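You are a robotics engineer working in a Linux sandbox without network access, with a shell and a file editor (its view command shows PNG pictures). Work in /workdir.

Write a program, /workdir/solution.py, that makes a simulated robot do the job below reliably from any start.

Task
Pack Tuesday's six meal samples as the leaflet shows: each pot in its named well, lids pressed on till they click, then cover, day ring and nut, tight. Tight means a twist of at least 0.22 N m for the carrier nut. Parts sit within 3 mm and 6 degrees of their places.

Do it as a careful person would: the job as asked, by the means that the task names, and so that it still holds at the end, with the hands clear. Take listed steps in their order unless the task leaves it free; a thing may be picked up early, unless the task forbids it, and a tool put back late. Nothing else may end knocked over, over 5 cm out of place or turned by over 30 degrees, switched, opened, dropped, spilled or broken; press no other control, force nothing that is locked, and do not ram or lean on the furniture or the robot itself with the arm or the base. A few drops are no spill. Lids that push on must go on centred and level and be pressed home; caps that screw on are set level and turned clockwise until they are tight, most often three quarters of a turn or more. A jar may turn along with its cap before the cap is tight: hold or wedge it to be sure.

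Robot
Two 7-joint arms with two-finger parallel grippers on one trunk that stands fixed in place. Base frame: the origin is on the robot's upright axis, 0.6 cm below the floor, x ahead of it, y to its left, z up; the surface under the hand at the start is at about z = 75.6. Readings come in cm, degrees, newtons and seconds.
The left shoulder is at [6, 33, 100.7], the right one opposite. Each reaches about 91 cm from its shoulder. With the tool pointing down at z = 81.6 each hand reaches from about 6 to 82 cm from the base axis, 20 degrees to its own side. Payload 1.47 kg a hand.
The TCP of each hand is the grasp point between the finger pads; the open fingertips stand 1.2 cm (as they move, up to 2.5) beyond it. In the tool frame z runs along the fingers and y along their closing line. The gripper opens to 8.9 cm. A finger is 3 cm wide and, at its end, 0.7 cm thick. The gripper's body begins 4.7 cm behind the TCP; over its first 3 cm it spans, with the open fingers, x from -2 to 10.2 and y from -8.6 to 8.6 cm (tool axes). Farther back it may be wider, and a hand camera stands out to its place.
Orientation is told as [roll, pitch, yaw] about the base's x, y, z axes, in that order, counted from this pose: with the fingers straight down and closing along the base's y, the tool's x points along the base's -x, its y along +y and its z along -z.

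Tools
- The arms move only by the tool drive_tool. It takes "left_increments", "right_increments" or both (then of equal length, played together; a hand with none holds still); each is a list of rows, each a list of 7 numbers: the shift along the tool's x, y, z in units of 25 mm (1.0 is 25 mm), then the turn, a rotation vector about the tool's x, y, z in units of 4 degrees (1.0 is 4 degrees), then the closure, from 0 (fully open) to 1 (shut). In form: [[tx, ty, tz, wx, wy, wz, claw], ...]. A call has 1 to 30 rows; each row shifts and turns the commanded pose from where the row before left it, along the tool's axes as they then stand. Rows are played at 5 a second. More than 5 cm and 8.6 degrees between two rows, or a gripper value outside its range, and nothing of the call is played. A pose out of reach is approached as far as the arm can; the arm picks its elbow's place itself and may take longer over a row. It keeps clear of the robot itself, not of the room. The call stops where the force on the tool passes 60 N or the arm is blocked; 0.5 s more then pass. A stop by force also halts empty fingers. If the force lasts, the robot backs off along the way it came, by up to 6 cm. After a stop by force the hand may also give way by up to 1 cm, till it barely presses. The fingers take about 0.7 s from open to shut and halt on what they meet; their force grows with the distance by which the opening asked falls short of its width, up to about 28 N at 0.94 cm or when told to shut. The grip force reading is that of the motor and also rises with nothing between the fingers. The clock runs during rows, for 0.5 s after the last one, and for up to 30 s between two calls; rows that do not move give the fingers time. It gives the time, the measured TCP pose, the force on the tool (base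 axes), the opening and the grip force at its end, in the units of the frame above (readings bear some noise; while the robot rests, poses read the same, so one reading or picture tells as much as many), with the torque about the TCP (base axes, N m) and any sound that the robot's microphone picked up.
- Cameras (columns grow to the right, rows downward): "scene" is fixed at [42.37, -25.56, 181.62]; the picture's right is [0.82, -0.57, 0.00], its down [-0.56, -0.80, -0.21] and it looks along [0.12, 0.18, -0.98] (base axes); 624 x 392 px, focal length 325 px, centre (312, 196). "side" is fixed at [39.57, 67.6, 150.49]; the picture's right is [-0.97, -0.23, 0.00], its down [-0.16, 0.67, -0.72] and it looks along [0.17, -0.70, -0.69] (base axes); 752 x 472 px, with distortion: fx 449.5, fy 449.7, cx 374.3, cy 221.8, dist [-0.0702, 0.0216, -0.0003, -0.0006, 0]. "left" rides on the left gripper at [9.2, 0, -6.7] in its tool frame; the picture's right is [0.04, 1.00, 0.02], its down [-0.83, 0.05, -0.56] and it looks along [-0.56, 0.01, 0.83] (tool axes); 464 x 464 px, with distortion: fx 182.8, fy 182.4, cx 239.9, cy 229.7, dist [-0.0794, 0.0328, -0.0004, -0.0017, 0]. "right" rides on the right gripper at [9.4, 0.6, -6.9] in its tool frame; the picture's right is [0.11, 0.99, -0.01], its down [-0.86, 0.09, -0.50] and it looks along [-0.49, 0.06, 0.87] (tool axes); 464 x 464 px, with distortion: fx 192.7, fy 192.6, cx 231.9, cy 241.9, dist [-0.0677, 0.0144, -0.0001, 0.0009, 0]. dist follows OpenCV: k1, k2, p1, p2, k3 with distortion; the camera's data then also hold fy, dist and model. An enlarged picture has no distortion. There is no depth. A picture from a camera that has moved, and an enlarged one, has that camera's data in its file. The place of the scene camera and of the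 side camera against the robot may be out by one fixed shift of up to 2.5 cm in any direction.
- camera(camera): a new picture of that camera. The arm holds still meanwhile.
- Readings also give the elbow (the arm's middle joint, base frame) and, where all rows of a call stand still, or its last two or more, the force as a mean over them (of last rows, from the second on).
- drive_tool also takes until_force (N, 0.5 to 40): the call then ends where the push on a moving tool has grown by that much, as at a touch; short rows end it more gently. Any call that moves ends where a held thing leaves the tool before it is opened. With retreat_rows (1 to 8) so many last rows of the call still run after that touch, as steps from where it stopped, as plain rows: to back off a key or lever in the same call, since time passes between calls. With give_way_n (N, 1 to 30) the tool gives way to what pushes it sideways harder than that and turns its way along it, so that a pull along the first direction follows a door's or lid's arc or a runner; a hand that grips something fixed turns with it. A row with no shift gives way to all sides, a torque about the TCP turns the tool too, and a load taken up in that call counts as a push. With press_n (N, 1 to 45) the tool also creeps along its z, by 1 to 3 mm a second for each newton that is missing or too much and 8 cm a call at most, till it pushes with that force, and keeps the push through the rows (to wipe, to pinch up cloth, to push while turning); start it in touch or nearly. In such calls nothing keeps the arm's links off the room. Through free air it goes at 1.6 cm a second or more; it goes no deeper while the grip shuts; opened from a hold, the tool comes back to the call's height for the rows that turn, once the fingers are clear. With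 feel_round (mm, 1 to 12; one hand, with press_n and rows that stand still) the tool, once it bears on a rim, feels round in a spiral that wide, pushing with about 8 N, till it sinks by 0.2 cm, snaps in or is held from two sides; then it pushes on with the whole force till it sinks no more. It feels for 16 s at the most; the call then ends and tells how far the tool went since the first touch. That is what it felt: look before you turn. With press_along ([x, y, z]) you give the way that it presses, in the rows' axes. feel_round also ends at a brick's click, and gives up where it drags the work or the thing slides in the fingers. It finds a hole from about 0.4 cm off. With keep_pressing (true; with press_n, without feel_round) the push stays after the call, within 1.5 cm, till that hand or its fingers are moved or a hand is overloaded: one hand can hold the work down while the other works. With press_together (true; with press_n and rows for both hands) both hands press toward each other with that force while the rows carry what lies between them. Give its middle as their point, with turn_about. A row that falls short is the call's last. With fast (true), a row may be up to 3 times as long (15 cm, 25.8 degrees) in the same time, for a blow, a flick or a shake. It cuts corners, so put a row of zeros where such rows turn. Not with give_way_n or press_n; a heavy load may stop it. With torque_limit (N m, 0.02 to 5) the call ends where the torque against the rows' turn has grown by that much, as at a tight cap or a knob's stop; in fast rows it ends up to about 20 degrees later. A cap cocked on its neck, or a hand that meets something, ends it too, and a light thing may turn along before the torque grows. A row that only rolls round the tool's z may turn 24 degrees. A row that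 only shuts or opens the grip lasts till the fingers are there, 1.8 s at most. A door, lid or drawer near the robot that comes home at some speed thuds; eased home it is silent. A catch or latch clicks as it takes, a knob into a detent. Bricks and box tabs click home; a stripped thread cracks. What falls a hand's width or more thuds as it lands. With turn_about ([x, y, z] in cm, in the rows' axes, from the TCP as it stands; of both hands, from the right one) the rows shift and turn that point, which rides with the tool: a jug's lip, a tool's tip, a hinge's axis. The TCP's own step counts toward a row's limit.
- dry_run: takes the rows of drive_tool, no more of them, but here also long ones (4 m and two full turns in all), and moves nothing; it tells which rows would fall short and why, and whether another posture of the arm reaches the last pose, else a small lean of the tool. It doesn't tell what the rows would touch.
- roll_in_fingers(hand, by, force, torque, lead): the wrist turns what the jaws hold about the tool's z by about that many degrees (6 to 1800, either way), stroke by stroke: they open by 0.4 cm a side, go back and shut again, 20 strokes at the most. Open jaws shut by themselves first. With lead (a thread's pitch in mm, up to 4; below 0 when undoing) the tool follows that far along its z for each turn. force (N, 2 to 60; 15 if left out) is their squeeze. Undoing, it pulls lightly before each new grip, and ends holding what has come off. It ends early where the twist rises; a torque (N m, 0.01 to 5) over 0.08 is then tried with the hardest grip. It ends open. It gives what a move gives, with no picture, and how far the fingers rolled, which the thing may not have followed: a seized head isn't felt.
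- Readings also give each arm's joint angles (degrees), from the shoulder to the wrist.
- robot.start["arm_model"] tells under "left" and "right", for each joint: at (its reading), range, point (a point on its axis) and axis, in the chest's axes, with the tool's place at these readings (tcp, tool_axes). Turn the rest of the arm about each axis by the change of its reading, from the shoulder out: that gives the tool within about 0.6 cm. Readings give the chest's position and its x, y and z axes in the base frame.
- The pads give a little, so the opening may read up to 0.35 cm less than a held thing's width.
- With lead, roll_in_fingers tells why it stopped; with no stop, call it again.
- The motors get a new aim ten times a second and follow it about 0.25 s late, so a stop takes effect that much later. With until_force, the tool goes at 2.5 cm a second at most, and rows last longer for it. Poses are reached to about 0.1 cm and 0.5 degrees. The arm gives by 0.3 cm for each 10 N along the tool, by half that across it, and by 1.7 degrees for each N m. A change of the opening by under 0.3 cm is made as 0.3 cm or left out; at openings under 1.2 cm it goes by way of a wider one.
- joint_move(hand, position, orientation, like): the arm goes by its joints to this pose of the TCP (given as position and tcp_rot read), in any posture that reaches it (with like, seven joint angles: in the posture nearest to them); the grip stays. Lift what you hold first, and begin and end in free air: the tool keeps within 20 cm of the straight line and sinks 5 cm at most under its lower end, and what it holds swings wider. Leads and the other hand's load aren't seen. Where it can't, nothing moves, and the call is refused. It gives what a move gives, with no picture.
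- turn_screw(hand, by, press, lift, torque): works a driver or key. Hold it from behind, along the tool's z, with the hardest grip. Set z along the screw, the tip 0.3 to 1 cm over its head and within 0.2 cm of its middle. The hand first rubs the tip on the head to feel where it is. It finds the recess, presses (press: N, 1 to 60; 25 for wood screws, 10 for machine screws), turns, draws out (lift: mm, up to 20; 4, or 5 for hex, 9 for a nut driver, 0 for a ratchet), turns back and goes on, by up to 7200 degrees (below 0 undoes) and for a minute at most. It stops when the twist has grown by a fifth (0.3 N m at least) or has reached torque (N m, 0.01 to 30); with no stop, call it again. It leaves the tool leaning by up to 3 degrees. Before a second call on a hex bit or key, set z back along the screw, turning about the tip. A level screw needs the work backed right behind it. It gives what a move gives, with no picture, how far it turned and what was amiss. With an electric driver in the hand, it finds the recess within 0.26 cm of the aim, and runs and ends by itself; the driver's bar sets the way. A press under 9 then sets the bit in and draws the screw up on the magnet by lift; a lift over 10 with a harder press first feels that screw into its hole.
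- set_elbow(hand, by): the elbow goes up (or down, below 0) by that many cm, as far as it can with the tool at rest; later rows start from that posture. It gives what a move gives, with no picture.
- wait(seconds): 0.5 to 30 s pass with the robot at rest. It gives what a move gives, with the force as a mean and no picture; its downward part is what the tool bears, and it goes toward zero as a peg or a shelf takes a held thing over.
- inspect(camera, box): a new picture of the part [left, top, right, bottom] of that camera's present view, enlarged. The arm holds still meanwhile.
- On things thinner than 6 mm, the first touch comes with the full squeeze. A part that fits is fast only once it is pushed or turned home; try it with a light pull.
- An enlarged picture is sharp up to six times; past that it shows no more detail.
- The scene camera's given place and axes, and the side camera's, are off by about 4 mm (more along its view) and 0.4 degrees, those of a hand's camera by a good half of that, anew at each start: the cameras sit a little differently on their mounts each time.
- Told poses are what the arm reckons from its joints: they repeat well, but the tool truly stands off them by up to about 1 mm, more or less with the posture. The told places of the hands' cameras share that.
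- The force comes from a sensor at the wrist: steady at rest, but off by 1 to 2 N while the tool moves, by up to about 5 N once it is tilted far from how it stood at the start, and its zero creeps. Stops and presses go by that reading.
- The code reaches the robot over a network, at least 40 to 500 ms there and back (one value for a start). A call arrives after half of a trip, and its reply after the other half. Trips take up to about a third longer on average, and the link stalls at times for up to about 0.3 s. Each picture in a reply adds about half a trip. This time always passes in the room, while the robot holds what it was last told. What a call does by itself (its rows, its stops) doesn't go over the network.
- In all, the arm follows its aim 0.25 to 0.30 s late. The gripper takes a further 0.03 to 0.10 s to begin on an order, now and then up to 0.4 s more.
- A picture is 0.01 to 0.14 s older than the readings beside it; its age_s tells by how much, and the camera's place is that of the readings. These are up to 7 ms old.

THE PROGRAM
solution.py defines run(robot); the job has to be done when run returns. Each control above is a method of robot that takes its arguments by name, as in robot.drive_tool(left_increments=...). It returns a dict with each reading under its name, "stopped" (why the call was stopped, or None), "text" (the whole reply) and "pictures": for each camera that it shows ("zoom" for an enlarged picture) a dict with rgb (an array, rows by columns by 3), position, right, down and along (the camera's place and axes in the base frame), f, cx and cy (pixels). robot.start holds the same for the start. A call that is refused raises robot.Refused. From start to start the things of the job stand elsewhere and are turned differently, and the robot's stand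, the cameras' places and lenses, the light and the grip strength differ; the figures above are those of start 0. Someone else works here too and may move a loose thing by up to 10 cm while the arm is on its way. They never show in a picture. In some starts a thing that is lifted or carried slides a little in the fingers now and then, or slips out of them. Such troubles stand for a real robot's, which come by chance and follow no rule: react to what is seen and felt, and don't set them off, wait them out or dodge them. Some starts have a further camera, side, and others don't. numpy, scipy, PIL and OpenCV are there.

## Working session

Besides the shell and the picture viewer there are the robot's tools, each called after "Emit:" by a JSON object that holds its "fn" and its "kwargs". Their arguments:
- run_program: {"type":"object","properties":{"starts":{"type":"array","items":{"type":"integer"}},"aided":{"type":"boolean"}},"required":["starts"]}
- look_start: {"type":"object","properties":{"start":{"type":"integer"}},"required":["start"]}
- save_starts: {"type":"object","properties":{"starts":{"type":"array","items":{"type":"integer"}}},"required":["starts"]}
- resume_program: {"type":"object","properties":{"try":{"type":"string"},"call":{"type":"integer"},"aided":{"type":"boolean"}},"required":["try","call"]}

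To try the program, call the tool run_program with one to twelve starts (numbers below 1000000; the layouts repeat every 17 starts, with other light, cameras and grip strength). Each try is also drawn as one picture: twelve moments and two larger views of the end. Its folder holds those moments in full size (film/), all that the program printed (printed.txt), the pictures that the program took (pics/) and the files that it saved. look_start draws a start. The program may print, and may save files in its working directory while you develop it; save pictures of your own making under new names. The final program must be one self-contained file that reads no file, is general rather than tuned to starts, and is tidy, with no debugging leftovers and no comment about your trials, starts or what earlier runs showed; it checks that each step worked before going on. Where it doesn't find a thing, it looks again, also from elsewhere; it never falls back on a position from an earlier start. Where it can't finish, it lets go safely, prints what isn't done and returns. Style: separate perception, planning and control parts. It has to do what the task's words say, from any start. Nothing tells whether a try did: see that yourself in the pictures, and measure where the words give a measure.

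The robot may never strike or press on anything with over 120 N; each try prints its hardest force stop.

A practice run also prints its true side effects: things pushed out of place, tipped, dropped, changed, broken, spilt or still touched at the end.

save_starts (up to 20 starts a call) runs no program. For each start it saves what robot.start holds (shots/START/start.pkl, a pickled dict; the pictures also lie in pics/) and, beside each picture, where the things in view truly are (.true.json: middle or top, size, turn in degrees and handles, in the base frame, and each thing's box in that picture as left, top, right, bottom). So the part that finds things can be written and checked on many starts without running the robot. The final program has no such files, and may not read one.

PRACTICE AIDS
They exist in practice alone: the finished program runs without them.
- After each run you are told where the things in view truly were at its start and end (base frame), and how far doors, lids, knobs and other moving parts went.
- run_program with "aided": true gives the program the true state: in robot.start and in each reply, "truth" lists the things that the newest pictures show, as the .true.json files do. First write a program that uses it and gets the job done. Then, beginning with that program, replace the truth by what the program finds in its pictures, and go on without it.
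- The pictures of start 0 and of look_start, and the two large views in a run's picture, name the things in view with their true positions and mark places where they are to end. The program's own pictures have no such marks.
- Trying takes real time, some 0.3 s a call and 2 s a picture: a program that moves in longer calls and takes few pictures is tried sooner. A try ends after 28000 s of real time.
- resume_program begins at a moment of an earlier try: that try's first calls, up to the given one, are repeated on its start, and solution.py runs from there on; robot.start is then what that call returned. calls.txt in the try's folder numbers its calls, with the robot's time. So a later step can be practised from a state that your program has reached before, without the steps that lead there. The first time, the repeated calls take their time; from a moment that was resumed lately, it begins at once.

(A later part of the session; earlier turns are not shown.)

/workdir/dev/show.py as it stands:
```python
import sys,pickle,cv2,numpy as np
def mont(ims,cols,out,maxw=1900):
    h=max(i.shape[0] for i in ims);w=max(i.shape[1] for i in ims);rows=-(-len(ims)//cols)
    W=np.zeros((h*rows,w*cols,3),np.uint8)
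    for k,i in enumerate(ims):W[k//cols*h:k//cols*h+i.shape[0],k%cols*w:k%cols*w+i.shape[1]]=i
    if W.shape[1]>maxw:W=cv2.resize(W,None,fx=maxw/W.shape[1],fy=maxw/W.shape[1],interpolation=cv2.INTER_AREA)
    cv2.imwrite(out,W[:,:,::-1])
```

```bash
cd /workdir && cat src/4_plan.py
```

```text
# ======================================================================================
# Planning
# ======================================================================================

FINGERS_DOWN = np.diag([-1.0, 1.0, -1.0])
FULL_OPENING = 8.9
FINGER_HALF_WIDTH = 1.6


def tool_axes(yaw, tilt=0.0):
    """The tool turned about the vertical, its fingers tilted away from its camera."""
    return Rotation.from_euler("yz", [-tilt, yaw], degrees=True).as_matrix() @ FINGERS_DOWN


def swing(start, end):
    """The least turn that takes one direction to another, as a rotation vector."""
    return unit(np.cross(start, end)) * angle_between(start, end)


def tip_length(opening):
    """How far the fingertips stand beyond the TCP; the fingers swing on links."""
    return np.sqrt(5.5 ** 2 - (opening / 2 - 0.9) ** 2) - 3.02


@dataclass
class Pose:
    position: np.ndarray
    axes: np.ndarray

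    def moved(self, shift, turn=np.eye(3), pivot=np.zeros(3)):
        return Pose(turn @ (self.position - pivot) + pivot + shift, turn @ self.axes)

    def raised(self, height):
        return self.moved(UP * height)

    def to_base(self, part):
        return part.moved(self.position, self.axes)

    def to_tool(self, part):
        return part.moved(-self.position, self.axes.T, self.position)


def grid(*ticks):
    return np.array(list(itertools.product(*ticks)), float)


def hand_outline(opening, held=None):
    """Points on the hand and on what it holds, in tool axes, each with its margin."""
    tip, half = tip_length(opening), opening / 2
    across = np.linspace(-FINGER_HALF_WIDTH, FINGER_HALF_WIDTH, 5)
    points = []
    for back, thick in ((0.0, 0.7), (0.7, 0.95), (1.4, 1.3), (2.7, 1.35), (4.0, 1.5)):
        points.append(grid(across, (-half - thick, -half, half, half + thick), [tip - back], [0.0]))
    for back, thick in ((5.3, 2.4), (6.6, 3.3), (8.0, 4.1)):
        points.append(grid((-1.3, 1.3), (-half - thick, half + thick), [tip - back], [0.2]))
    points += [grid(np.linspace(-2, 3.6, 4), np.linspace(-5, 5, 7), [-4.5], [0.5]),
               grid((-5.5, -2, 1, 4), (-5, 0, 5), (-8, -10, -12), [0.3]),
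               grid((8, 10, 11.8), (-1.6, 1.6), (-6.2, -8, -10), [0.5]),
               grid((6, 8), [0], [-11], [1.5])]
    for back in (14.5, 17, 20, 24, 28):
        points.append(np.column_stack([5.2 * heading(np.arange(8) * 45.0) - UP * back, np.full(8, 0.5)]))
    if held is not None:
        rims = [(radius * held.scale * share, height * held.scale, ALL)
                for radius, *ends in held.shape.stack for height in ends
                for share in np.arange(1, 0, -1.5 / radius)]
        surface = rim_samples(held.base, held.axes, rims, int(6 * held.radius))[:, :3]
        points.append(np.column_stack([surface, np.zeros(len(surface))]))
    return np.vstack(points)


def hand_solids(pose, opening):
    """The fingers and the gripper's body, roughly."""
    back, tip = -pose.axes[:, 2], tip_length(opening)
    solids = [Cylinder(pose.position + 4.4 * back, back, 4.2, 24.0)]
    for side in (-1, 1):
        for x in (-0.9, 0.0, 0.9):
            base = pose.position + pose.axes @ [x, side * (opening / 2 + 0.75), tip + 0.1]
            solids.append(Cylinder(base, back, 0.85, 7.0))
        base = pose.position + pose.axes @ [0, side * (opening / 2 + 2.0), tip - 4.0]
        solids.append(Cylinder(base, back, 1.9, 6.0))
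    return solids


def clearances(poses, outline, solids, enough=3.0):
    """For each pose, the least gap between the outline and the solids, up to `enough`."""
    points = np.stack([outline[:, :3] @ pose.axes.T + pose.position for pose in poses])
    middle = points.mean((0, 1))
    extent = np.linalg.norm(points - middle, axis=2).max() + enough + outline[:, 3].max()
    gaps = np.full(len(poses), enough)
    for solid in solids:
        if solid.distance(middle) < extent:
            gaps = np.minimum(gaps, (solid.distance(points) - outline[:, 3]).min(1))
    return gaps


class Arm:
    """What an arm can reach, and the ways on which it goes."""
    TOOL_LENGTH, WRIST_OFFSET, STRETCH, FOLD = 24.7, 7.6, 63.0, 17.0
    SPIN_MARGIN = 18.0

    def __init__(self, side):
        self.side = side
        self.sign = 1 if side == "left" else -1
        self.shoulder = np.array([6.0, 33.0 * self.sign, 100.7])
        self.rest = Pose(np.array([36.0, 42.0 * self.sign, 100.0]), tool_axes(70 * self.sign))
        self.other_at_rest = Cylinder(self.rest.position * [1, -1, 1] - [2, -4 * self.sign, 3], UP, 11.0, 40.0)

    def spin(self, pose):
        """How far the wrist is turned, from 0 to 360; both ends lie just past its stops."""
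        upright = rotation(swing(pose.axes[:, 2], -UP)) @ pose.axes
        return self.sign * (bearing(-upright[:, 0]) - bearing(pose.position - self.shoulder)) % 360

    def pose_at(self, position, spin, lean=np.zeros(3)):
        yaw = bearing(position - self.shoulder) + self.sign * spin
        return Pose(position, rotation(lean) @ tool_axes(yaw))

    def spare_reach(self, pose):
        """About how many cm the pose lies within the arm's limits."""
        along = pose.axes[:, 2]
        wrist = pose.position - self.TOOL_LENGTH * along - self.shoulder
        span = np.hypot(np.linalg.norm(np.cross(wrist, along)) - self.WRIST_OFFSET, wrist @ along)
        turn = 180 - self.SPIN_MARGIN - abs(self.spin(pose) - 180)
        return min(self.STRETCH - span, span - self.FOLD, turn / 3)

    def between(self, start, end, step, turn):
        """Poses along the straight way to `end`, on which the wrist keeps off its stops."""
        a, b = (np.r_[pose.position, self.spin(pose), swing(-UP, pose.axes[:, 2])]
                for pose in (start, end))
        sweep = np.degrees(level_distance(a, b) / min(
            level_distance(place, self.shoulder) for place in (a, (a + b) / 2, b)))
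        angle = abs(b[3] - a[3]) + np.linalg.norm(b[4:] - a[4:]) + sweep
        count = int(max(np.linalg.norm(b[:3] - a[:3]) / step, angle / turn)) + 1
        return [self.pose_at(c[:3], c[3], c[4:]) for c in np.linspace(a, b, count + 1)[1:]]

    def route(self, start, end, outline, solids, floor):
        """Waypoints of a short clear way: up, across with the outline above `floor`, and down."""
        def lowest(pose):
            return (outline[:, :3] @ pose.axes[2]).min() + pose.position[2]

        def length(way):
            return sum(np.linalg.norm(b.position - a.position) for a, b in itertools.pairwise(way))

        ways = []
        for height, back_start, back_end, back_middle in itertools.product(
                floor + np.array([0, 2.5, 6.5, 10, 16]), (0, 4, 9), (0, 4, 9), (0, 12)):
            a, b = (pose.moved(np.array([-back, 0, max(height - lowest(pose), 0)]))
                    for pose, back in ((start, back_start), (end, back_end)))
            way = [start, a, b, end]
            if back_middle:
                across = self.between(a, b, 10.0, 30.0)
                way.insert(2, across[(len(across) - 1) // 2].moved(np.array([-back_middle, 0, 0])))
            ways.append(way)

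        ends = clearances([start, end], outline, solids) - 0.15
        reach = min(0.0, self.spare_reach(start), self.spare_reach(end)) - 0.7
        best = (-np.inf, None)
        for way in sorted(ways, key=length):
            spare = np.inf
            for a, b in itertools.pairwise(way):
                wanted = min(1.5, ends[0] if a is start else np.inf, ends[1] if b is end else np.inf)
                poses = self.between(a, b, 1.5, 10.0)
                spare = min(spare, clearances(poses, outline, solids).min() - wanted,
                            min(map(self.spare_reach, poses[::-4])) - reach)
                if spare <= best[0]:
                    break
            if spare > best[0]:
                best = (spare, way[1:])
            if spare >= 0:
                break
        if best[0] < -0.8:
            raise Setback(f"the {self.side} hand has no clear way")
        return best[1]


FINGER_GAP = 0.4  # on each side of a part, when the fingers come down round it or let it go
LEAST_GAP = 0.1


@dataclass
class Transfer:
    """One hand's carrying of a part to a goal."""
    cost: float
    arm: Arm
    part: Part
    goal: Part
    pick: Pose
    place: Pose


def grasp_pose(part, yaw, tilt, tips):
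    """A grasp across the part's axis, with the fingers' lowest corner `tips` above its underside."""
    edge = 0.8 * np.clip(tilt / 20, -1, 1)  # where the part's axis crosses the fingers' ends
    height = tips * part.scale + (FINGER_HALF_WIDTH - abs(edge)) * abs(np.sin(np.radians(tilt)))
    axes = rotation(swing(UP, part.axis)) @ tool_axes(yaw, tilt)
    return Pose(part.base + height * part.axis - axes @ [edge, 0, tip_length(part.grip_width)], axes)


def best_pose(arm, poses, outline, solids, rise):
    """The pose with most room and reach, also on the way down to it from `rise` above, and its cost."""
    spare = np.array([min(arm.spare_reach(pose), arm.spare_reach(pose.raised(rise))) for pose in poses])
    poses, spare = [pose for pose, left in zip(poses, spare) if left > 0], spare[spare > 0]
    if not poses:
        return np.inf, None
    gaps = np.min([clearances([pose.raised(height) for pose in poses], outline, solids, 1.0)
                   for height in (0, rise)], 0)
    costs = (2 * (1.0 - gaps) ** 2 + 0.1 * np.maximum(4 - spare, 0)
             + np.abs([arm.spin(pose) - 70 for pose in poses]) / 250)
    costs[gaps < LEAST_GAP] = np.inf
    return costs.min(), poses[costs.argmin()]


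def plan_direct(scene, arms, part, goal, rise):
    """The best way for one hand to carry the part to its goal, or None."""
    outline, solids = hand_outline(part.grip_width + 2 * FINGER_GAP), scene.obstacles([part])
    options = [(abs(tilt) / 60 + (tilt / 25) ** 2 + 0.5 * rank ** 2, tilt, tips)
               for tilt in (0, 10, -10, 20, -20, 28, -28) for rank, tips in enumerate(part.shape.tips)
               if tips + abs(tilt) / 75 < part.height / part.scale - 0.5]
    best = None
    for (cost, tilt, tips), arm in itertools.product(sorted(options), arms):
        ends = []
        for place, height in ((goal, rise), (part, hover_height(part))):
            if cost < (best.cost if best else np.inf):
                poses = [grasp_pose(place, yaw, tilt, tips) for yaw in np.arange(0, 360, 6.0)]
                extra, pose = best_pose(arm, poses, outline, [*solids, arm.other_at_rest], height)
                cost += extra
                ends.append(pose)
        if cost < (best.cost if best else np.inf):
            best = Transfer(cost, arm, part, goal, pick=ends[1], place=ends[0])
    return best


def hover_height(part):
    """How far above its grasp a hand stops to look at a part."""
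    return part.height - part.shape.tips[0] * part.scale + 2.0


def free_places(scene, arms, part):
    """Level places where the part can stand clear of all else, those that both hands reach first."""
    cart, solids = scene.cart, scene.obstacles([part])[1:]
    offsets = grid(np.arange(part.radius + 2, 30, 1.5), np.arange(-36, 37, 1.5), [0.0])
    places = cart.front + offsets @ rotation(cart.yaw * UP).T
    room = np.min([solid.distance(places + UP) for solid in solids], 0) - part.radius
    stretch = np.max([level_distance(places, arm.shoulder) for arm in arms], 0)
    costs = np.maximum(stretch, 62) - 3 * np.minimum(room, 3) + 0.1 * level_distance(places, part.base)
    chosen = []
    for index in np.argsort(costs):
        if room[index] > 1.0 and all(level_distance(places[index], other) > 3 for other in chosen):
            chosen.append(places[index])
            yield part.upright_at(scene.floor_under(places[index]))


def plan_transfer(scene, arms, parts, goal, rise):
    """The next carry towards the goal: straight there, or to where the other hand can take over."""
    for part in parts:
        if direct := plan_direct(scene, arms, part, goal, rise):
            return direct
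    for part in parts:
        for stop in itertools.islice(free_places(scene, arms, part), 12):
            later = replace(scene, loose=[other for other in scene.loose if other is not part])
            if plan_direct(later, arms, stop, goal, rise):
                if first := plan_direct(scene, arms, part, stop, hover_height(part)):
                    return first
    raise Setback(f"no hand can bring the {goal.name} to its place")


def aligned(pose, held, goal):
    """The pose nearest to this one in which the held part is at its goal."""
    part = pose.to_base(held)
    return pose.moved(goal.base - part.base, rotation(swing(part.axis, goal.axis)), part.base)


def plan_set_down(scene, arm, pose, held):
    """A free place for a part that is in the hand already, and the pose there."""
    outline = hand_outline(held.grip_width + 2 * FINGER_GAP)
    solids = [*scene.obstacles(), arm.other_at_rest]
    for goal in itertools.islice(free_places(scene, [arm], pose.to_base(held)), 20):
        poses = [aligned(pose, held, goal).moved(0, rotation(turn * UP), goal.base)
                 for turn in range(0, 360, 15)]
        cost, place = best_pose(arm, poses, outline, solids, 3.0)
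        if cost < np.inf:
            return goal, place
    raise Setback(f"there is no free place for the {held.name}")


def fingertips_at(arm, point, spin, lean):
    """The pose with the lowest edge of the shut fingers at this point."""
    pose = arm.pose_at(point, spin, lean)
    tips = grid((-FINGER_HALF_WIDTH, FINGER_HALF_WIDTH), (-0.7, 0.7), [tip_length(0)]) @ pose.axes.T
    return pose.moved(-tips[tips[:, 2] < tips[:, 2].min() + 0.05].mean(0))


def plan_press(scene, arms, point, present):
    """An arm and a pose to push on a point from above; the first arm stands at `present`."""
    outline, solids = hand_outline(0.0), [scene.cart.shelf(), *scene.carrier.post()]
    for lean, arm in itertools.product((0, 8, 16, 24, 32), arms):
        leaning = lean * heading(bearing(point - arm.shoulder) - 90)
        spins = sorted(range(20, 341, 10), key=lambda spin: abs(spin - arms[0].spin(present)))
        for pose in (fingertips_at(arm, point, spin, leaning) for spin in spins):
            if arm.spare_reach(pose.raised(2)) > 1.5 and clearances([pose], outline, solids) > 1.0:
                return arm, pose
    raise Setback("no hand can press there")


@dataclass
class Screwing:
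    """One hand turns the nut between two spins of its wrist; the other holds the carrier by a lid."""
    turner: Arm
    spins: tuple  # where a clockwise stroke begins and where it ends
    holder: Arm
    hold: Pose


def plan_screwing(scene, arms, position, opening):
    """Shares out the work for a nut that is gripped with the TCP at this position."""
    carrier, options = scene.carrier, []
    spins = np.arange(20, 341, 10)
    for (turner, holder), name in itertools.product(itertools.permutations(arms), POTS):
        lid = scene.packed[lid_step(name)]
        outward = bearing(lid.base - carrier.centre)
        point = lid.top + 1.6 * carrier.scale * heading(outward)
        spin = holder.sign * (outward + 180 - bearing(point - holder.shoulder)) % 360
        hold = fingertips_at(holder, point, spin, 42 * heading(outward + 90))
        turning = [turner.pose_at(position, spin) for spin in spins]
        apart = angle_between(heading(outward), heading(bearing(turner.shoulder - position)))
        room = clearances([hold], hand_outline(0.0), scene.obstacles(scene.packed.values()))
        if min(holder.spare_reach(hold), turner.spare_reach(turning[9]) + 1, room - 1, apart - 50) < 0:
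            continue
        solids = [scene.cart.shelf(), *(solid.shrunk(-1.8) for solid in hand_solids(hold, 0.0))]
        labels, count = ndimage.label(clearances(turning, hand_outline(opening), solids) > 0.8)
        for label in range(1, count + 1):
            first, last = spins[labels == label][[0, -1]]
            ends = (first, min(last, first + 200))[::-turner.sign]
            merit = min(last - first, 150) + 10 * min(turner.spare_reach(turning[9]), 5) + min(apart, 100)
            if last - first >= 40:
                options.append((merit, Screwing(turner, ends, holder, hold)))
    if not options:
        raise Setback("the hands can't both get at the carrier to tighten the nut")
    return max(options, key=lambda option: option[0])[1]
```

```bash
cd /workdir && cat src/6_control.py src/8_job.py
```

```text
# ======================================================================================
# Control
# ======================================================================================

class Hand:
    """One arm with its gripper and its camera."""
    REST_POSTURE = [-15, -30, 0, 138, 0, 70, -125]

    def __init__(self, robot, side):
        self.robot, self.side, self.arm = robot, side, Arm(side)
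        self.opening = FULL_OPENING  # as asked of the fingers
        self.held = None             # the part in the fingers, in tool axes
        self.clicks = 0              # how many of its moves made something click
        self.mount_error = np.zeros(6)
        self.read(robot.start)
        self.lens = robot.camera(camera=side)["pictures"][side]
        self.mount = self.pose.axes.T @ (self.lens["position"] - self.pose.position)
        self.mount_axes = {key: self.pose.axes.T @ self.lens[key] for key in ("right", "down", "along")}

    def read(self, reply):
        def reading(name):
            return np.array(reply[f"{self.side}_{name}"], float)

        turn = Rotation.from_euler("xyz", reading("tcp_rot"), degrees=True).as_matrix()
        self.pose = Pose(reading("position"), turn @ FINGERS_DOWN)
        self.force, self.torque = reading("ft_force"), reading("ft_torque")
        self.width = float(reading("grip_width"))
        self.joints = reading("joint angles")
        sounds = [line for line in reply.get("text", "").splitlines() if "heard" in line]
        self.clicks += any("snap" in line or "click" in line for line in sounds)
        self.stopped = reply.get("stopped")

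    def rows(self, poses):
        rows = []
        for a, b in itertools.pairwise([self.pose, *poses]):
            shift = a.axes.T @ (b.position - a.position) / 2.5
            turn = Rotation.from_matrix(a.axes.T @ b.axes).as_rotvec(degrees=True) / 4
            rows.append(np.r_[shift, turn, 1 - self.opening / FULL_OPENING].round(6).tolist())
        return rows

    def play(self, rows, **options):
        """Plays rows of any number; tells whether they all ran."""
        for first in range(0, len(rows), 30):
            increments = {f"{self.side}_increments": rows[first:first + 30]}
            self.read(self.robot.drive_tool(**increments, **options))
            if self.held is not None and (
                    "left the tool" in str(self.stopped) or self.width < self.opening + 0.3):
                name, self.held = self.held.name, None
                raise Setback(f"the {name} slipped out of the {self.side} hand")
            if self.stopped:
                return False
        return True

    def travel(self, waypoints):
        """Goes through free air, starting and ending gently."""
        step = 4.0 if self.held is None else 2.5
        poses = [self.pose]
        for waypoint in waypoints:
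            if not (np.allclose(waypoint.position, poses[-1].position)
                    and np.allclose(waypoint.axes, poses[-1].axes)):
                poses += self.arm.between(poses[-1], waypoint, step, 8.0)
        if len(poses) == 1:
            return
        poses[-1:] = self.arm.between(*poses[-2:], step / 2, 8.0)
        poses[:2] = self.arm.between(*poses[:2], step / 2, 8.0)
        if not self.play(self.rows(poses)):
            raise Setback(f"the {self.side} hand was stopped: {self.stopped}")
        if np.linalg.norm(self.pose.position - poses[-1].position) > 1.5:
            raise Setback(f"the {self.side} hand fell short of its aim")

    def feel(self, goal, force=5.0, step=0.5, by=None):
        """Goes to the goal, by way of `by`, unless it touches something; tells whether it got there."""
        way = [self.pose, goal] if by is None else [self.pose, by, goal]
        poses = [pose for a, b in itertools.pairwise(way) for pose in self.arm.between(a, b, step, 3.0)]
        return self.play(self.rows(poses), until_force=force)

    def shift(self, vector, step=1.0):
        """Shifts the arm's aim, whatever the tool bears on."""
        count = int(np.linalg.norm(vector) / step) + 1
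        return self.play(self.rows([self.pose.moved(vector * (i + 1) / count) for i in range(count)]))

    def set_fingers(self, opening):
        self.opening, self.held = min(opening, FULL_OPENING), None
        self.play(self.rows([self.pose]))

    def grip(self, part):
        """Shuts the fingers on the part, which centres it between them."""
        self.set_fingers(part.grip_width - 1.4)
        if abs(self.width + 0.1 - part.grip_width) > 0.4:
            raise Setback(f"the fingers read {self.width:.1f} cm, not the width of the {part.name}")
        held = self.pose.to_tool(part)
        self.held = held.moved(-held.middle * [0, 1, 0])

    def let_go(self):
        self.set_fingers(self.width + 0.1 + 2 * FINGER_GAP)

    def push_down(self, force, until=lambda: False):
        """From a touch on, adds to the push step by step; gives how far the aim was shifted.

        Under a load the arm also gives way outwards, so its aim is led inwards as it sinks.
        """
        inward = unit((self.arm.shoulder - self.pose.position) * [1, 1, 0])
        total = np.zeros(3)
        while self.force[2] < force - 2 and total[2] > -6 and not until():
            depth = 0.065 * min(force - self.force[2], 8)
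            step = depth * (0.3 * inward - UP) + 0.012 * self.force * [1, 1, 0]
            if not self.shift(step, 0.3):
                return np.zeros(3)
            total += step
        return total

    def take_rest_posture(self):
        rest = self.arm.rest
        self.read(self.robot.joint_move(
            hand=self.side, position=rest.position.tolist(),
            orientation=[0.0, 0.0, float(bearing(-rest.axes[:, 0]))], like=self.REST_POSTURE))

    def viewpoint(self, target, spin, tilt, distance):
        """A pose from which the camera sees the target clear of the fingers."""
        along = self.mount_axes["along"]
        edge = np.degrees(np.arctan2(-along[0], along[2]) - np.arctan(self.lens["cy"] / self.lens["f"]))
        sight = rotation([0, -(max(edge, -15) + 45) / 2, 0]) @ UP
        outward = bearing(target - self.arm.shoulder)
        axes = tool_axes(outward + self.arm.sign * spin, tilt)
        upright = Pose(target - axes @ (self.mount + distance * sight), axes)
        poses = [upright.moved(0, rotation(lean * heading(outward - 90)), target)
                 for lean in range(0, 45, 3)]
        return max(poses, key=lambda pose: min(self.arm.spare_reach(pose), 1.0))

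    def look(self, points, margin=1.0):
        """An enlarged picture of these points, with a margin round them."""
        camera = dict(self.lens, position=self.pose.position + self.pose.axes @ self.mount,
                      **{key: self.pose.axes @ axis for key, axis in self.mount_axes.items()})
        whole = View(camera, self.mount_error)
        around = np.reshape(points, (-1, 1, 3)) + margin * heading(np.arange(8) * 45.0)
        pixels = whole.project(around.reshape(-1, 3)).clip(0, whole.size)
        size = np.clip(np.ptp(pixels, axis=0).max(), whole.size.min() / 6, whole.size.min())
        corner = np.clip((pixels.min(0) + pixels.max(0) - size) / 2, 0, whole.size - size).astype(int)
        reply = self.robot.inspect(camera=self.side, box=[*corner.tolist(), *(corner + int(size)).tolist()])
        return View(reply["pictures"]["zoom"], self.mount_error, hand_solids(self.pose, self.width))


# ======================================================================================
# The job
# ======================================================================================

@dataclass(frozen=True)
class Step:
    """A part's way into the carrier; heights are nominal and count from the top of the plate."""
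    name: str
    part: str
    pot: str      # the pot whose well it goes to, or "" for the post
    entry: float  # the height of its underside at which it begins to fit in
    seat: float   # and that at which it comes to rest by itself

    def goal(self, scene):
        carrier = scene.carrier
        if self.part == "lid":
            foot = scene.packed[self.pot].top * [1, 1, 0] + carrier.centre * UP
        else:
            foot = carrier.well(self.pot) if self.pot else carrier.centre
        return Part(self.part, kind_of(self.part), carrier.scale, foot + self.seat * carrier.scale * UP)


STEPS = (*(Step(pot, pot, pot, Carrier.WELL_HEIGHT, 0.0) for pot in POTS),
         *(Step(lid_step(pot), "lid", pot, 5.9, 4.88) for pot in POTS),
         Step("cover", "cover", "", Carrier.ROD_TOP, Carrier.SHOULDER),
         Step("day ring", "Tuesday ring", "", Carrier.ROD_TOP, 8.37),
         Step("nut", "nut", "", Carrier.ROD_TOP, 10.3))
SPARE_PARTS = ("Monday ring", "Wednesday ring")
WORK_AREA = np.array([55.0, 5.0, 76.8])  # about where the carrier is sought at first
LID_HOME, LID_FORCE = 4.7, 50.0
NUT_HOME, NUT_PITCH, NUT_TWIST = 9.67, 0.125, 0.33


class Packer:
    def __init__(self, robot):
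        self.robot = robot
        self.hands = [Hand(robot, "left"), Hand(robot, "right")]
        self.arms = [hand.arm for hand in self.hands]
        self.scene = None
        self.calibrated = self.surveyed = False
        self.done = []

    def hand_of(self, arm):
        return self.hands[self.arms.index(arm)]

    # ---- moving about ----

    def go(self, hand, pose, more=()):
        """Takes the hand to a pose in free air, clear of the scene and of `more` solids."""
        carrier = self.scene.carrier
        outline = hand_outline(hand.width, hand.held)
        if hand.held is None:
            outline = np.vstack([outline, hand_outline(hand.opening)])
        solids = [*self.scene.obstacles(), hand.arm.other_at_rest, *more]
        over_pots = carrier.table + 6.5 * carrier.scale + 1.6
        hand.travel(hand.arm.route(hand.pose, pose, outline, solids, over_pots))

    def rest(self, hand, more=()):
        if level_distance(hand.pose.position, hand.arm.rest.position) > 2:
            self.go(hand, hand.arm.rest, more)
            if abs(hand.joints[2]) > 30:
                hand.take_rest_posture()

    def go_alone(self, hand, pose):
        for other in self.hands:
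            if other is not hand:
                self.rest(other)
        self.go(hand, pose)

    def view(self, hand, target, radius, spin, tilt, distance):
        """Takes the hand's camera to a viewpoint and looks at the target."""
        outline, solids = hand_outline(FULL_OPENING), [*self.scene.obstacles(), hand.arm.other_at_rest]
        poses = [hand.viewpoint(target, spin, tilt, distance).moved(np.array([-back, 0, back / 2]))
                 for back in range(0, 16, 2)]
        hand.opening = FULL_OPENING
        self.go_alone(hand, poses[clearances(poses, outline, solids, 2.5).argmax()])
        return hand.look(target, radius)

    # ---- finding things ----

    def first_sight(self):
        """A rough place of the carrier, from whichever camera shows it."""
        def pictures():
            yield from (hand.lens for hand in self.hands)
            yield self.robot.camera(camera="scene")["pictures"]["scene"]
            for across, hand in itertools.product((10, 28), self.hands):
                hand.travel([hand.arm.pose_at(np.array([42, across * hand.arm.sign, 112.0]), 35)])
                picture = self.robot.camera(camera=hand.side)["pictures"][hand.side]
                hand.travel([hand.arm.rest])
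                yield picture

        for picture in pictures():
            if carrier := sight_carrier(View(picture), WORK_AREA, 34):
                return carrier
        raise Setback("no camera shows the carrier")

    def circle_carrier(self, hand):
        """Three views of the empty carrier from different sides, and what they make of it."""
        views, sightings = [], []
        for radius, spin, tilt, distance in ((20, 100, 0, 38), (13, 160, -10, 27), (12.5, 35, 22, 28)):
            middle = self.scene.carrier.centre
            views.append(self.view(hand, middle, radius, spin, tilt, distance))
            sightings.append(sight_carrier(views[-1], middle, radius + 5))
            if sightings[-1] is None:
                raise Setback(f"the {hand.side} camera doesn't show the carrier")
            self.scene.carrier = sightings[0]
        self.scene.carrier = triangulate_carrier(views, sightings)
        return views

    def touch_plate(self, hand):
        """The height of the carrier's plate, felt on the floor of a well."""
        carrier = self.scene.carrier
        poses = [fingertips_at(hand.arm, well, spin, np.zeros(3))
                 for well in carrier.wells() for spin in range(20, 341, 10)]
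        cost, pose = best_pose(hand.arm, poses, hand_outline(0.0) + [0, 0, 0, 1.0],
                               [self.scene.cart.shelf(), *carrier.post()], 5.0)
        if cost == np.inf:
            raise Setback("no well is in reach")
        hand.set_fingers(0.0)
        self.go(hand, pose.raised(4.5))
        if hand.feel(pose.raised(-2.5), 4.0, 0.2):
            raise Setback("the fingers didn't meet the carrier's plate")
        height = hand.pose.position[2] - tip_length(0.0)
        hand.shift(5 * UP)
        return height

    def calibrate(self):
        """Measures the empty carrier and, by it, how each hand's camera sits on its mount."""
        for hand in self.hands:
            hand.take_rest_posture()
        carrier = self.first_sight()
        self.scene = Scene(carrier, Cart(carrier.on_post(-Carrier.PLATE_HEIGHT) - [24, 0, 0], 0.0))
        height, all_views, scales = None, [], []
        for hand in sorted(self.hands, key=lambda hand: level_distance(hand.arm.shoulder, carrier.centre)):
            views = self.circle_carrier(hand)
            height = height or self.touch_plate(hand)
            self.scene.carrier, fit = calibrate_camera(views, self.scene.carrier, height)
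            if fit.support < 0.7:
                raise Setback(f"the {hand.side} camera's views of the carrier don't agree")
            hand.mount_error = fit.values[-6:]
            all_views += [view.corrected(hand.mount_error) for view in views]
            scales.append(self.scene.carrier.scale)
        carrier = replace(self.scene.carrier, scale=np.mean(scales))
        self.scene.carrier = replace(carrier, names=name_wells(all_views, carrier))
        self.calibrated = True

    def survey(self):
        """Looks over the whole cart and finds the carrier, the trays and every loose part anew."""
        hands = sorted(self.hands, key=lambda hand: -level_distance(hand.pose.position, hand.arm.rest.position))
        views = []
        for hand, spin in itertools.product(hands, (80, 140)):
            views.append(self.view(hand, self.scene.carrier.centre, 22, spin, 0, 40))
            if found := find_assembly(views[-1], replace(self.scene, loose=[])):
                self.scene = replace(found, loose=self.scene.loose)
                break
        else:
            raise Setback("the carrier isn't to be seen")

        carrier, trays, fronts, backs = self.scene.carrier, [], [], []
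        for hand in hands:
            def beside(x, y, z=0.0):
                return carrier.on_post(-Carrier.PLATE_HEIGHT) + [x, y * hand.arm.sign, z]

            backs.append(self.view(hand, beside(15, 17, 9), 18, 25, 35, 38))
            fronts.append(self.view(hand, beside(-14, 10), 22, 80, 0, 36))
            above = [self.view(hand, beside(-1, 26), 25, spin, 0, 41) for spin in (135, 45)]
            score, tray = find_tray([*above, fronts[-1]], beside(0, 26), carrier.scale)
            trays += [tray] if score > 0.35 else []
            views += above
        cart = find_cart(fronts, backs, carrier, trays)
        self.scene = replace(self.scene, cart=cart, trays=trays, loose=[])
        wanted = [step.part for step in STEPS if step.name not in self.scene.packed]
        find_parts(views + fronts + backs, self.scene, [*wanted, *SPARE_PARTS])
        self.surveyed = True

    def track_carrier(self, view, *others):
        """Brings the belief about the carrier in line with a close view."""
        scene, fit = fit_assembly([view], self.scene, 0.6, [solid for part in others for solid in part.solids()])
        if fit.support < CLEAR_FIT:
            raise Setback("the carrier isn't where it was")
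        self.scene = scene

    # ---- handling parts ----

    def pick(self, hand, transfer):
        part, rise = transfer.part, hover_height(transfer.part)
        hand.opening = min(part.grip_width + 2 * FINGER_GAP, FULL_OPENING)
        self.go_alone(hand, transfer.pick.raised(rise))
        view = hand.look([part.base, part.top], part.radius + 1.0)
        standing = part.lean < 1 and abs(part.base - self.scene.floor_under(part.base))[2] < 0.3
        seen, fit = fit_part([view], part, STANDING if standing else UNSETTLED, 0.6, self.scene.things([part]))
        if fit.support < CLEAR_FIT or level_distance(seen.base, part.base) > 0.8:
            raise Setback(f"the {part.name} isn't where it was")
        grasp = transfer.pick.moved(seen.base - part.base, seen.axes @ part.axes.T, part.base)
        if not (hand.feel(grasp.raised(rise - 1.5)) and hand.feel(grasp, 5.0, 0.4)):
            raise Setback(f"the fingers met something on their way down to the {part.name}")
        hand.grip(seen)
        self.scene.loose.remove(part)
        hand.shift(rise * UP)

    def check_grasp(self, hand, view):
        """Measures how the held part sits in the fingers now."""
        part = hand.pose.to_base(hand.held)
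        seen, fit = fit_part([view], part, IN_HAND, 0.5, axes=hand.pose.axes)
        if fit.support < CLEAR_FIT:
            raise Setback(f"the {part.name} doesn't sit in the fingers as it did")
        hand.held = hand.pose.to_tool(seen)
        return seen

    def lower(self, hand, goal, depth):
        """Lowers the held part onto its goal, the last `depth` cm straight down; gives what is left."""
        pose = aligned(hand.pose, hand.held, goal)
        if hand.feel(pose.raised(depth + 0.6), 6.0):
            hand.feel(pose.raised(-0.25), 6.0, 0.25, by=pose.raised(depth + 0.3))
        return hand.pose.to_base(hand.held).base[2] - goal.base[2]

    def release(self, hand):
        """Takes the push off the held part, lets it go and rises clear of it."""
        part = hand.pose.to_base(hand.held)
        if hand.force[2] > 3:
            hand.shift(0.06 * (hand.force[2] - 1.5) * UP)
        hand.let_go()
        hand.shift(hover_height(part) * UP)
        return part

    def set_down(self, hand, goal, place):
        self.go(hand, place.raised(3.0))
        held = hand.pose.to_base(hand.held)
        self.check_grasp(hand, hand.look([held.base, held.top], held.radius + 1.0))
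        if self.lower(hand, goal, 0.5) > 0.8:
            raise Setback(f"something lies where the {goal.name} was to be set down")
        self.release(hand)
        self.scene.loose.append(goal)

    def insert(self, hand, step, place, rise):
        """Puts the held part into the carrier, looking at both just before."""
        depth = (step.entry - step.seat) * self.scene.carrier.scale
        self.go(hand, place.raised(rise))
        for _ in range(3):
            held, goal = hand.pose.to_base(hand.held), step.goal(self.scene)
            view = hand.look([held.top, goal.base + 5 * hand.pose.axes[:, 0] * [1, 1, 0]], held.radius + 2.5)
            self.track_carrier(view, self.check_grasp(hand, view))
            left = self.lower(hand, step.goal(self.scene), depth)
            if left < max(0.35, depth - 1.2):
                self.release(hand)
                return
            hand.shift((rise - left + 0.4) * UP)
        raise Setback(f"the {step.part} stops {left:.1f} cm above its seat")

    def check_seat(self, hand, step):
        """Looks at a part that was let go at its seat; it counts as packed only if it sits right."""
        goal = step.goal(self.scene)
        view = hand.look([goal.top, goal.base + 5 * hand.pose.axes[:, 0] * [1, 1, 0]], goal.radius + 3.0)
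        self.track_carrier(view, goal)
        goal = step.goal(self.scene)
        cores = [solid.shrunk(0.2) for solid in self.scene.things()]
        seen, fit = fit_part([view], goal, UNSETTLED, 0.5, cores)
        if fit.support < CLEAR_FIT:
            raise Setback(f"the {step.part} isn't at its seat")
        if np.linalg.norm(seen.middle - goal.middle) < 0.35 and seen.lean < 5:
            self.scene.packed[step.name] = goal.moved((seen.top - goal.top) * [1, 1, 0])
        else:
            self.scene.loose.append(seen)

    def bring(self, step):
        """One carry towards the step's seat."""
        goal = step.goal(self.scene)
        parts = sorted((part for part in self.scene.loose if part.name == step.part),
                       key=lambda part: level_distance(part.base, goal.base))
        if not parts:
            raise Setback(f"the {step.part} isn't to be seen")
        rise = (step.entry - step.seat) * goal.scale + 2.0
        transfer = plan_transfer(self.scene, self.arms, parts, goal, rise)
        hand = self.hand_of(transfer.arm)
        self.pick(hand, transfer)
        if transfer.goal is goal:
            self.insert(hand, step, transfer.place, rise)
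            self.check_seat(hand, step)
        else:
            self.set_down(hand, transfer.goal, transfer.place)

    def press_lid(self, step, clicks):
        """Pushes on the lid's middle, harder and harder, until it clicks."""
        def clicked():
            return sum(hand.clicks for hand in self.hands) > clicks

        lid = self.scene.packed[step.name]
        hands = sorted(self.hands, key=lambda hand: level_distance(hand.pose.position, lid.base))
        arm, pose = plan_press(self.scene, [hand.arm for hand in hands], lid.top, hands[0].pose)
        hand = self.hand_of(arm)
        hand.opening = 0.0
        self.go_alone(hand, pose.raised(1.8))
        hand.set_fingers(0.0)
        if hand.feel(pose.raised(-1.2), 4.0, 0.3):
            raise Setback(f"the fingers didn't meet the {step.name}")
        hand.shift(-hand.push_down(LID_FORCE, clicked) + 2.5 * UP)
        if not clicked():
            self.scene.loose.append(self.scene.packed.pop(step.name))
            raise Setback(f"the {step.name} didn't click")
        self.scene.packed[step.name] = lid.moved((LID_HOME - step.seat) * lid.scale * UP)

    def tighten_nut(self):
        nut = self.scene.packed["nut"]
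        opening = nut.grip_width + 1.4
        position = grasp_pose(nut, 0, 0, 0.55).position
        plan = plan_screwing(self.scene, self.arms, position, opening)
        turner, holder = self.hand_of(plan.turner), self.hand_of(plan.holder)
        turner.opening = opening
        middle = plan.turner.pose_at(position, np.mean(plan.spins))
        self.go_alone(turner, middle.raised(3.5))
        self.track_carrier(turner.look(nut.base, 9.0))
        position = position + (self.scene.packed["nut"].base - nut.base)
        beside = [solid.shrunk(-1.0) for solid in hand_solids(turner.pose, opening)]
        holder.opening = 0.0
        self.go(holder, plan.hold.moved(-7 * plan.hold.axes[:, 2]), beside)
        holder.feel(plan.hold.raised(1.0))
        holder.feel(plan.hold.raised(-1.2), 4.0, 0.3)
        pushed = holder.push_down(14.0)
        start, end = (plan.turner.pose_at(position, spin) for spin in plan.spins)
        turner.travel([start.raised(3.0)])
        turner.feel(start)
        self.screw(turner, start, end, opening)
        turner.shift(3.5 * UP)
        turner.travel([middle.raised(3.5)])
        holder.shift(-pushed + 1.5 * UP)
        holder.shift(-7 * plan.hold.axes[:, 2], 2.0)
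        self.rest(holder, beside)

    def screw(self, hand, start, end, opening):
        sweep = abs(hand.arm.spin(end) - hand.arm.spin(start))
        lead = NUT_PITCH * self.scene.carrier.scale * sweep / 360
        for stroke in range(int(2600 / sweep)):
            hand.set_fingers(0.0)
            free = hand.play(hand.rows(hand.arm.between(hand.pose, end.raised(-(stroke + 1) * lead - 0.03), 1, 8)), torque_limit=0.12)
            if not free:
                for _ in range(12):
                    hand.play([[0, 0, 0, 0, 0, 1, 1]])
                    if hand.torque[2] > NUT_TWIST:
                        break
            hand.set_fingers(opening)
            if not free:
                return
            hand.travel([start.raised(-(stroke + 1) * lead)])

    # ---- the order of things ----

    def do(self, step):
        if not self.calibrated:
            self.calibrate()
        if not self.surveyed:
            self.survey()
        clicks = sum(hand.clicks for hand in self.hands)
        for _ in range(5):
            if step.name in self.scene.packed:
                break
            self.bring(step)
        if step.name not in self.scene.packed:
            raise Setback(f"the {step.part} doesn't stay in its seat")
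        if step.part == "lid":
            self.press_lid(step, clicks)
        if step.part == "nut":
            self.tighten_nut()

    def make_safe(self):
        """Empties the hands and lifts them clear."""
        for hand in self.hands:
            if hand.held is not None:
                self.set_down(hand, *plan_set_down(self.scene, hand.arm, hand.pose, hand.held))
            elif hand.width > hand.opening + 0.3:
                hand.let_go()
            if hand.pose.position[2] < self.scene.carrier.table + 14:
                hand.shift(3 * UP)

    def pack(self):
        for step in STEPS:
            for _ in range(4):
                try:
                    self.do(step)
                    self.done.append(step)
                    break
                except Setback as setback:
                    print(f"{step.name}: {setback}")
                    self.surveyed = False
                    self.make_safe()
            else:
                break
        for hand in self.hands:
            self.rest(hand)


def run(robot):
    packer = Packer(robot)
    packer.pack()
    left = [step.name for step in STEPS if step not in packer.done]
    print("Not done: " + ", ".join(left) if left else "All is packed and the nut is tight.")
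```

```bash
cd /workdir && cat dev/debug.py dev/lib.py dev/ed.py dev/build.sh; ls runs | tail; ls runs/010_start19 | head -100
```

```text
# ---------------- development logging only ----------------
import sys as _sys, pickle as _pk, time as _time, builtins as _b
_LOG=open('log.txt','w',buffering=1);_N=[0];_T=[0];_CALL=[0]
np.set_printoptions(suppress=True,precision=2,linewidth=250)
def _log(*a):_b.print('%3d %5.0f'%(_CALL[0],_T[0]),*a,file=_LOG)
def print(*a):_log('!!',*a);_b.print('%.0f'%_T[0],*a)
def _who(n=2):
    f=_sys._getframe(n);o=[]
    while f and len(o)<3:
        if not f.f_code.co_name.startswith(('_','<')) and f.f_code.co_name not in('play','go','go_alone'):o.append(f.f_code.co_name)
        f=f.f_back
    return '<'.join(o[:2])
_read=Hand.read
def _r(s,r):
    _read(s,r);_T[0]=r.get('t',0)
    extra=[l[:110] for l in r.get('text','').split('\n') if not l.startswith(('left_','right_','chest','t:')) and 'joints allow' not in l]
    _log(s.side[0],_who(),s.pose.position,'F',s.force,'Tz',s.torque[2],'w',s.width,'q',s.joints.astype(int),*extra[:3])
Hand.read=_r
def _draw(name,views,samples,blockers):
    ims=[]
    for v in views[:4]:
        im=np.ascontiguousarray(v.picture['rgb'][:,:,::-1])
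        for u in v.project(samples[visible_rims(v,samples,blockers),:3]):cv2.circle(im,(int(u[0]),int(u[1])),1,(255,255,0),-1)
        ims.append(im)
    cv2.imwrite(name+'.jpg',np.hstack(ims))
def _plain(o):
    if isinstance(o,(list,tuple)):return type(o)(map(_plain,o))
    if isinstance(o,dict):return {k:_plain(v) for k,v in o.items() if k!='blurred'}
    if type(o).__name__ in('View','Part','Scene','Carrier','Cart','Tray','Cylinder','Box','Pose'):return dict(_cls=type(o).__name__,**_plain(vars(o)))
    return o
def _dump(name,*a):_pk.dump(_plain(a),open(name+'.pkl','wb'))
_fp=fit_part
def fit_part(views,part,spread,search,blockers=(),axes=np.eye(3)):
    p,f=_fp(views,part,spread,search,blockers,axes);w=_sys._getframe(1).f_code.co_name
    if w in('pick','check_grasp','check_seat'):
        n='%03d_%s'%(_CALL[0],w);_draw(n,views,p.rims(),blockers);_dump(n,views,part,spread,search,blockers,axes)
        _log('FIT',w,part.name,f.values,'sup %.2f'%f.support,f.count,p.base)
    return p,f
_fa=fit_assembly
def fit_assembly(views,scene,search,blockers=()):
    s,f=_fa(views,scene,search,blockers);n='%03d_asm'%_CALL[0]
    _draw(n,views,np.vstack([s.carrier.rims(),*(p.rims() for p in s.packed.values())]),[*blockers,*(x.shrunk(.2) for x in s.part_solids())]);_dump(n,views,scene,search,blockers)
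    _log('ASM',_who(),f.values,'sup %.2f'%f.support,f.count,s.carrier.centre,'%.1f'%s.carrier.yaw);return s,f
_fps=find_parts
def find_parts(views,scene,names):
    _dump('%03d_survey'%_CALL[0],views,scene,names);r=_fps(views,scene,names)
    _log('SURVEY k %.3f'%scene.carrier.scale,scene.carrier.centre,scene.cart.front,scene.cart.yaw,len(scene.trays),len(scene.loose),'of',len(names),[(p.name,*p.base[:2].round(1).tolist()) for p in scene.loose]);return r
_pt=plan_transfer
def plan_transfer(scene,arms,parts,goal,rise):
    t=_pt(scene,arms,parts,goal,rise);_log('PLAN',goal.name,t.arm.side,'cost %.1f tilt %.0f spins %.0f %.0f'%(t.cost,angle_between(t.pick.axes[:,2],-UP),t.arm.spin(t.pick),t.arm.spin(t.place)),t.part.base,t.goal.base,t.goal is goal);return t
class _Count:
    def __init__(s,r):s.r=r;s.start=r.start;s.Refused=r.Refused
    def __getattr__(s,n):
        def f(**k):
            _CALL[0]+=1;return getattr(s.r,n)(**k)
        return f
_do=Packer.do
def _d(s,step):
    _log('STEP',step.name)
    if s.scene:_dump('%03d_state'%_CALL[0],s.scene,[h.mount_error for h in s.hands],[h.opening for h in s.hands],step.name)
    return _do(s,step)
Packer.do=_d
_run=run
def run(robot):_run(_Count(robot))
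import glob,pickle,json,os,sys,time
for _f in sorted(glob.glob('/workdir/src/[0-9]_*.py')): exec(compile(open(_f).read(),_f,'exec'),globals())
from show import mont
np.set_printoptions(suppress=True,precision=2,linewidth=200)
def overlay(v,samples,blockers=(),im=None,z=1,col=(0,255,255)):
    if im is None: im=cv2.resize(v.picture['rgb'],None,fx=z,fy=z,interpolation=cv2.INTER_CUBIC)
    for u in v.project(samples[visible_rims(v,samples,blockers),:3]): cv2.circle(im,(int(u[0]*z),int(u[1]*z)),1,col,-1)
    return im
def load9(s):
    d=pickle.load(open(f'/workdir/runs/009_start{s}/data.pkl','rb'));T=d['start']['truth'];ct=[t for t in T if t['name']=='sample carrier'][0]
    c=Carrier(**d['cal']['left'][0]);c.centre[2]=ct['foot_top_z'][0]+1.22*c.scale;V={};R=[]
    for side in('left','right'):
        mk=lambda tag,e:[View(x['pic'],e,hand_solids(Pose(x['p'],x['R']),x['w'])) for x in d['D'] if x['tag']==tag and x['side']==side]
        c,f=fit_carrier(mk('carrier',np.zeros(6)),c,[1,1,.01,3,.04],.8,mount_spread=[.25]*6);R.append((c,f))
        for tag in('carrier','tray','shelf'):V[tag,side]=mk(tag,f.values[5:])
    return c,V,T,R
S9=[17,18,19,20,21,22,24,26,27,28,29,30]
def revive(o):
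    if isinstance(o,(list,tuple)):return type(o)(map(revive,o))
    if isinstance(o,dict):
        d={k:revive(v) for k,v in o.items() if k!='_cls'}
        if '_cls' not in o:return d
        x=object.__new__(globals()[o['_cls']]);x.__dict__.update(d)
        if o['_cls']=='View':x.blurred={}
        return x
    return o
def undump(f):return revive(pickle.load(open(f,'rb')))
def sub(f,a,b,n=1):
    import glob
    f=glob.glob(f'/workdir/src/{f}_*.py')[0] if isinstance(f,int) else f
    s=open(f).read();assert s.count(a)>=1,('missing',a[:70]);assert n!=1 or s.count(a)==1,('many',a[:70]);open(f,'w').write(s.replace(a,b))
def between(f,a,b,new):
    import glob
    f=glob.glob(f'/workdir/src/{f}_*.py')[0] if isinstance(f,int) else f
    s=open(f).read();assert s.count(a)==1,(s.count(a),a);i=s.index(a);j=s.index(b,i+1) if b else len(s);open(f,'w').write(s[:i]+new+s[j:])
cd /workdir; cat src/[0-9]_*.py > solution.py; for f in "$@"; do cat dev/$f.py >> solution.py; done; python -m pyflakes solution.py 2>/dev/null | grep -v redefinition; python -c "import ast;ast.parse(open('solution.py').read())"
009_start21
009_start22
009_start24
009_start26
009_start27
009_start28
009_start29
009_start30
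010_start19
010_start21
023_asm.jpg
023_asm.pkl
040_survey.pkl
042_pick.jpg
042_pick.pkl
048_asm.jpg
048_asm.pkl
048_check_grasp.jpg
048_check_grasp.pkl
050_check_grasp.jpg
050_check_grasp.pkl
056_state.pkl
058_asm.jpg
058_asm.pkl
075_survey.pkl
078_pick.jpg
078_pick.pkl
084_asm.jpg
084_asm.pkl
084_check_grasp.jpg
084_check_grasp.pkl
089_asm.jpg
089_asm.pkl
090_state.pkl
092_asm.jpg
092_asm.pkl
109_state.pkl
109_survey.pkl
111_asm.jpg
111_asm.pkl
128_survey.pkl
calls.txt
film
film.png
log.txt
pics
printed.txt
solution.py
```

```bash
cd /workdir && grep -v "^ *[0-9]* .*drive_tool" runs/010_start19/log.txt | cut -c1-220 | tail -40; cat runs/010_start19/printed.txt
```

```text
 83   169 l travel<insert [61.08 10.74 84.04] F [-0.4 -0.5  0.1] Tz -0.01 w 4.76 q [  -4   36   33   94  -22   56 -131]
 84   169 FIT check_grasp peas [-0.08 -0.02  0.1   0.58 -0.44  0.  ] sup 0.93 114 [61.23 10.76 78.86]
 84   169 ASM track_carrier<insert [-0.55  0.33 -0.01 -0.25] sup 0.61 238 [54.18 14.03 75.64] 34.8
 85   170 l feel<lower [60.23 11.12 82.78] F [-0.1 -0.7 -0.3] Tz -0.01 w 4.76 q [  -5   35   33   97  -23   54 -131]
 86   173 l feel<lower [60.36 11.02 80.73] F [-0.6  0.3  3. ] Tz 0.0 w 4.76 q [  -5   37   32   97  -24   52 -131]
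 87   174 l set_fingers<let_go [60.29 11.02 80.51] F [-0.1 -0.6  0.4] Tz -0.01 w 5.69 q [  -5   37   32   97  -24   51 -130]
 88   176 l shift<release [60.32 11.07 85.31] F [ 0.4 -0.5 -0.3] Tz 0.0 w 5.69 q [  -6   33   34   96  -21   57 -132]
 89   176 ASM track_carrier<check_seat [ 0.09 -0.03 -0.01 -0.28] sup 0.57 224 [54.27 14.   75.64] 34.5
 89   176 !! peas: the carrier isn't where it was
 90   178 l shift<make_safe [60.35 11.07 88.32] F [ 0.2 -0.5  0.3] Tz -0.01 w 5.69 q [  -6   31   35   94  -19   60 -133]
 90   178 STEP peas
 91   180 l travel<view [ 53.77  12.67 107.55] F [ 0.2 -0.8 -0.1] Tz -0.01 w 8.89 q [ -6   9  33  89  -5  83 -94]
 92   180 ASM find_assembly<survey [ 0.55 -0.37 -0.01  0.24] sup 0.83 493 [54.73 13.66 75.64] 35.0
 93   184 l travel<view [ 53.43  23.38 107.61] F [ 0.3 -0.1  0.2] Tz 0.01 w 8.89 q [ -10  -20   26  129  -18   43 -129]
 95   187 l travel<view [ 40.95  23.2  102.6 ] F [ 0.  -0.3  0.4] Tz 0.0 w 8.89 q [  -9  -24   21  129    9   73 -108]
 97   190 l travel<view [ 55.27  39.03 107.35] F [-0.2 -0.6  0. ] Tz -0.01 w 8.89 q [-24   4  18  94  -1  81 -42]
 99   194 l travel<view [ 53.02  38.12 107.43] F [-0.4 -0.6  0.6] Tz -0.01 w 8.89 q [ -23   -1   17  100    0   80 -134]
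101   196 l travel<rest [36.01 42.   99.92] F [ 0.4 -0.8  0.4] Tz -0.01 w 8.89 q [ -32  -33   13  141    7   71 -133]
102   201 r travel<view [ 51.72  -3.75 107.56] F [0.2 0.  0.3] Tz -0.01 w 8.89 q [ -21  -14   56  119  -12   40 -135]
104   204 r travel<view [ 39.89   3.56 102.45] F [ 0.1 -0.1  0. ] Tz -0.01 w 8.89 q [-17   9  69 102  -9  73 -92]
106   208 r travel<view [ 53.93 -10.42 107.34] F [-0.1  0.   0. ] Tz -0.01 w 8.89 q [-17  15  50  86 -11  83 -35]
108   211 r travel<view [ 51.79 -11.98 107.36] F [0. 0. 0.] Tz -0.01 w 8.89 q [ -36   11   67   93  -10   82 -126]
109   211 SURVEY k 0.948 [54.73 13.66 75.64] [34.63 13.49 74.48] 0.5 2 16 of 17 [('cover', 81.7, -15.2), ('carrots', 47.4, -12.7), ('mash', 49.6, -20.7), ('soup', 49.0, 37.6), ('berries', 49.8, 47.4), ('stew', 50.4, 29.2
109   211 !! peas: the peas isn't to be seen
109   211 STEP peas
110   219 r travel<view [ 50.85  11.98 107.24] F [0.  0.2 0.1] Tz 0.0 w 8.89 q [ 16  38  52  58 -31  89 -84]
111   219 ASM find_assembly<survey [-0.07  0.64  0.01  1.3 ] sup 0.84 487 [54.66 14.31 75.64] 36.3
112   222 r travel<view [ 51.39  -3.34 107.43] F [-0.1  0.1  0.2] Tz -0.02 w 8.89 q [ -21  -14   56  119  -12   40 -135]
114   225 r travel<view [ 39.93   4.34 102.5 ] F [ 0.2 -0.2 -0.2] Tz 0.0 w 8.89 q [-15  12  69 101 -12  74 -90]
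116   229 r travel<view [ 53.93  -9.8  107.37] F [-0.2 -0.2 -0.1] Tz 0.0 w 8.89 q [-16  15  50  85 -12  84 -34]
118   232 r travel<view [ 51.75 -11.36 107.29] F [0.2 0.1 0. ] Tz 0.01 w 8.89 q [ -33   11   65   92  -10   82 -126]
120   236 r travel<rest [ 35.84 -41.93 100.06] F [0.  0.2 0.1] Tz 0.0 w 8.89 q [ -53  -38   29  140   18   74 -144]
121   239 l travel<view [ 53.48  23.76 107.67] F [ 0.  -0.6  0.3] Tz 0.04 w 8.89 q [ -25  -24   38  129   -8   41 -137]
123   243 l travel<view [ 40.72  23.87 102.58] F [-0.1 -0.4  0.3] Tz -0.02 w 8.89 q [ -24  -28   32  129   15   75 -113]
125   246 l travel<view [ 55.32  39.68 107.31] F [-0.3 -1.   0.4] Tz -0.02 w 8.89 q [-42   4  36  94  -2  81 -41]
127   249 l travel<view [ 52.96  38.75 107.37] F [ 0.1 -0.4  0. ] Tz -0.01 w 8.89 q [ -41   -1   34  100    0   80 -134]
128   249 SURVEY k 0.948 [54.66 14.31 75.64] [34.71 14.13 74.48] 0.5 2 16 of 17 [('cover', 59.9, 34.8), ('carrots', 47.5, -12.7), ('soup', 49.0, 37.6), ('mash', 49.6, -20.6), ('berries', 49.8, 47.4), ('stew', 50.3, 29.3)
128   249 !! peas: the peas isn't to be seen
129   256 l travel<rest [ 36.    41.91 100.06] F [ 0.  -0.8  0.1] Tz -0.01 w 8.89 q [ -47  -36   24  140   15   73 -141]
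129   256 !! Not done: peas, stew, soup, berries, carrots, mash, lid on the peas, lid on the stew, lid on the soup, lid on the berries, lid on the carrots, lid on the mash, cover, day ring, nut
99 peas: the carrier isn't where it was
176 peas: the carrier isn't where it was
211 peas: the peas isn't to be seen
249 peas: the peas isn't to be seen
256 Not done: peas, stew, soup, berries, carrots, mash, lid on the peas, lid on the stew, lid on the soup, lid on the berries, lid on the carrots, lid on the mash, cover, day ring, nut
```

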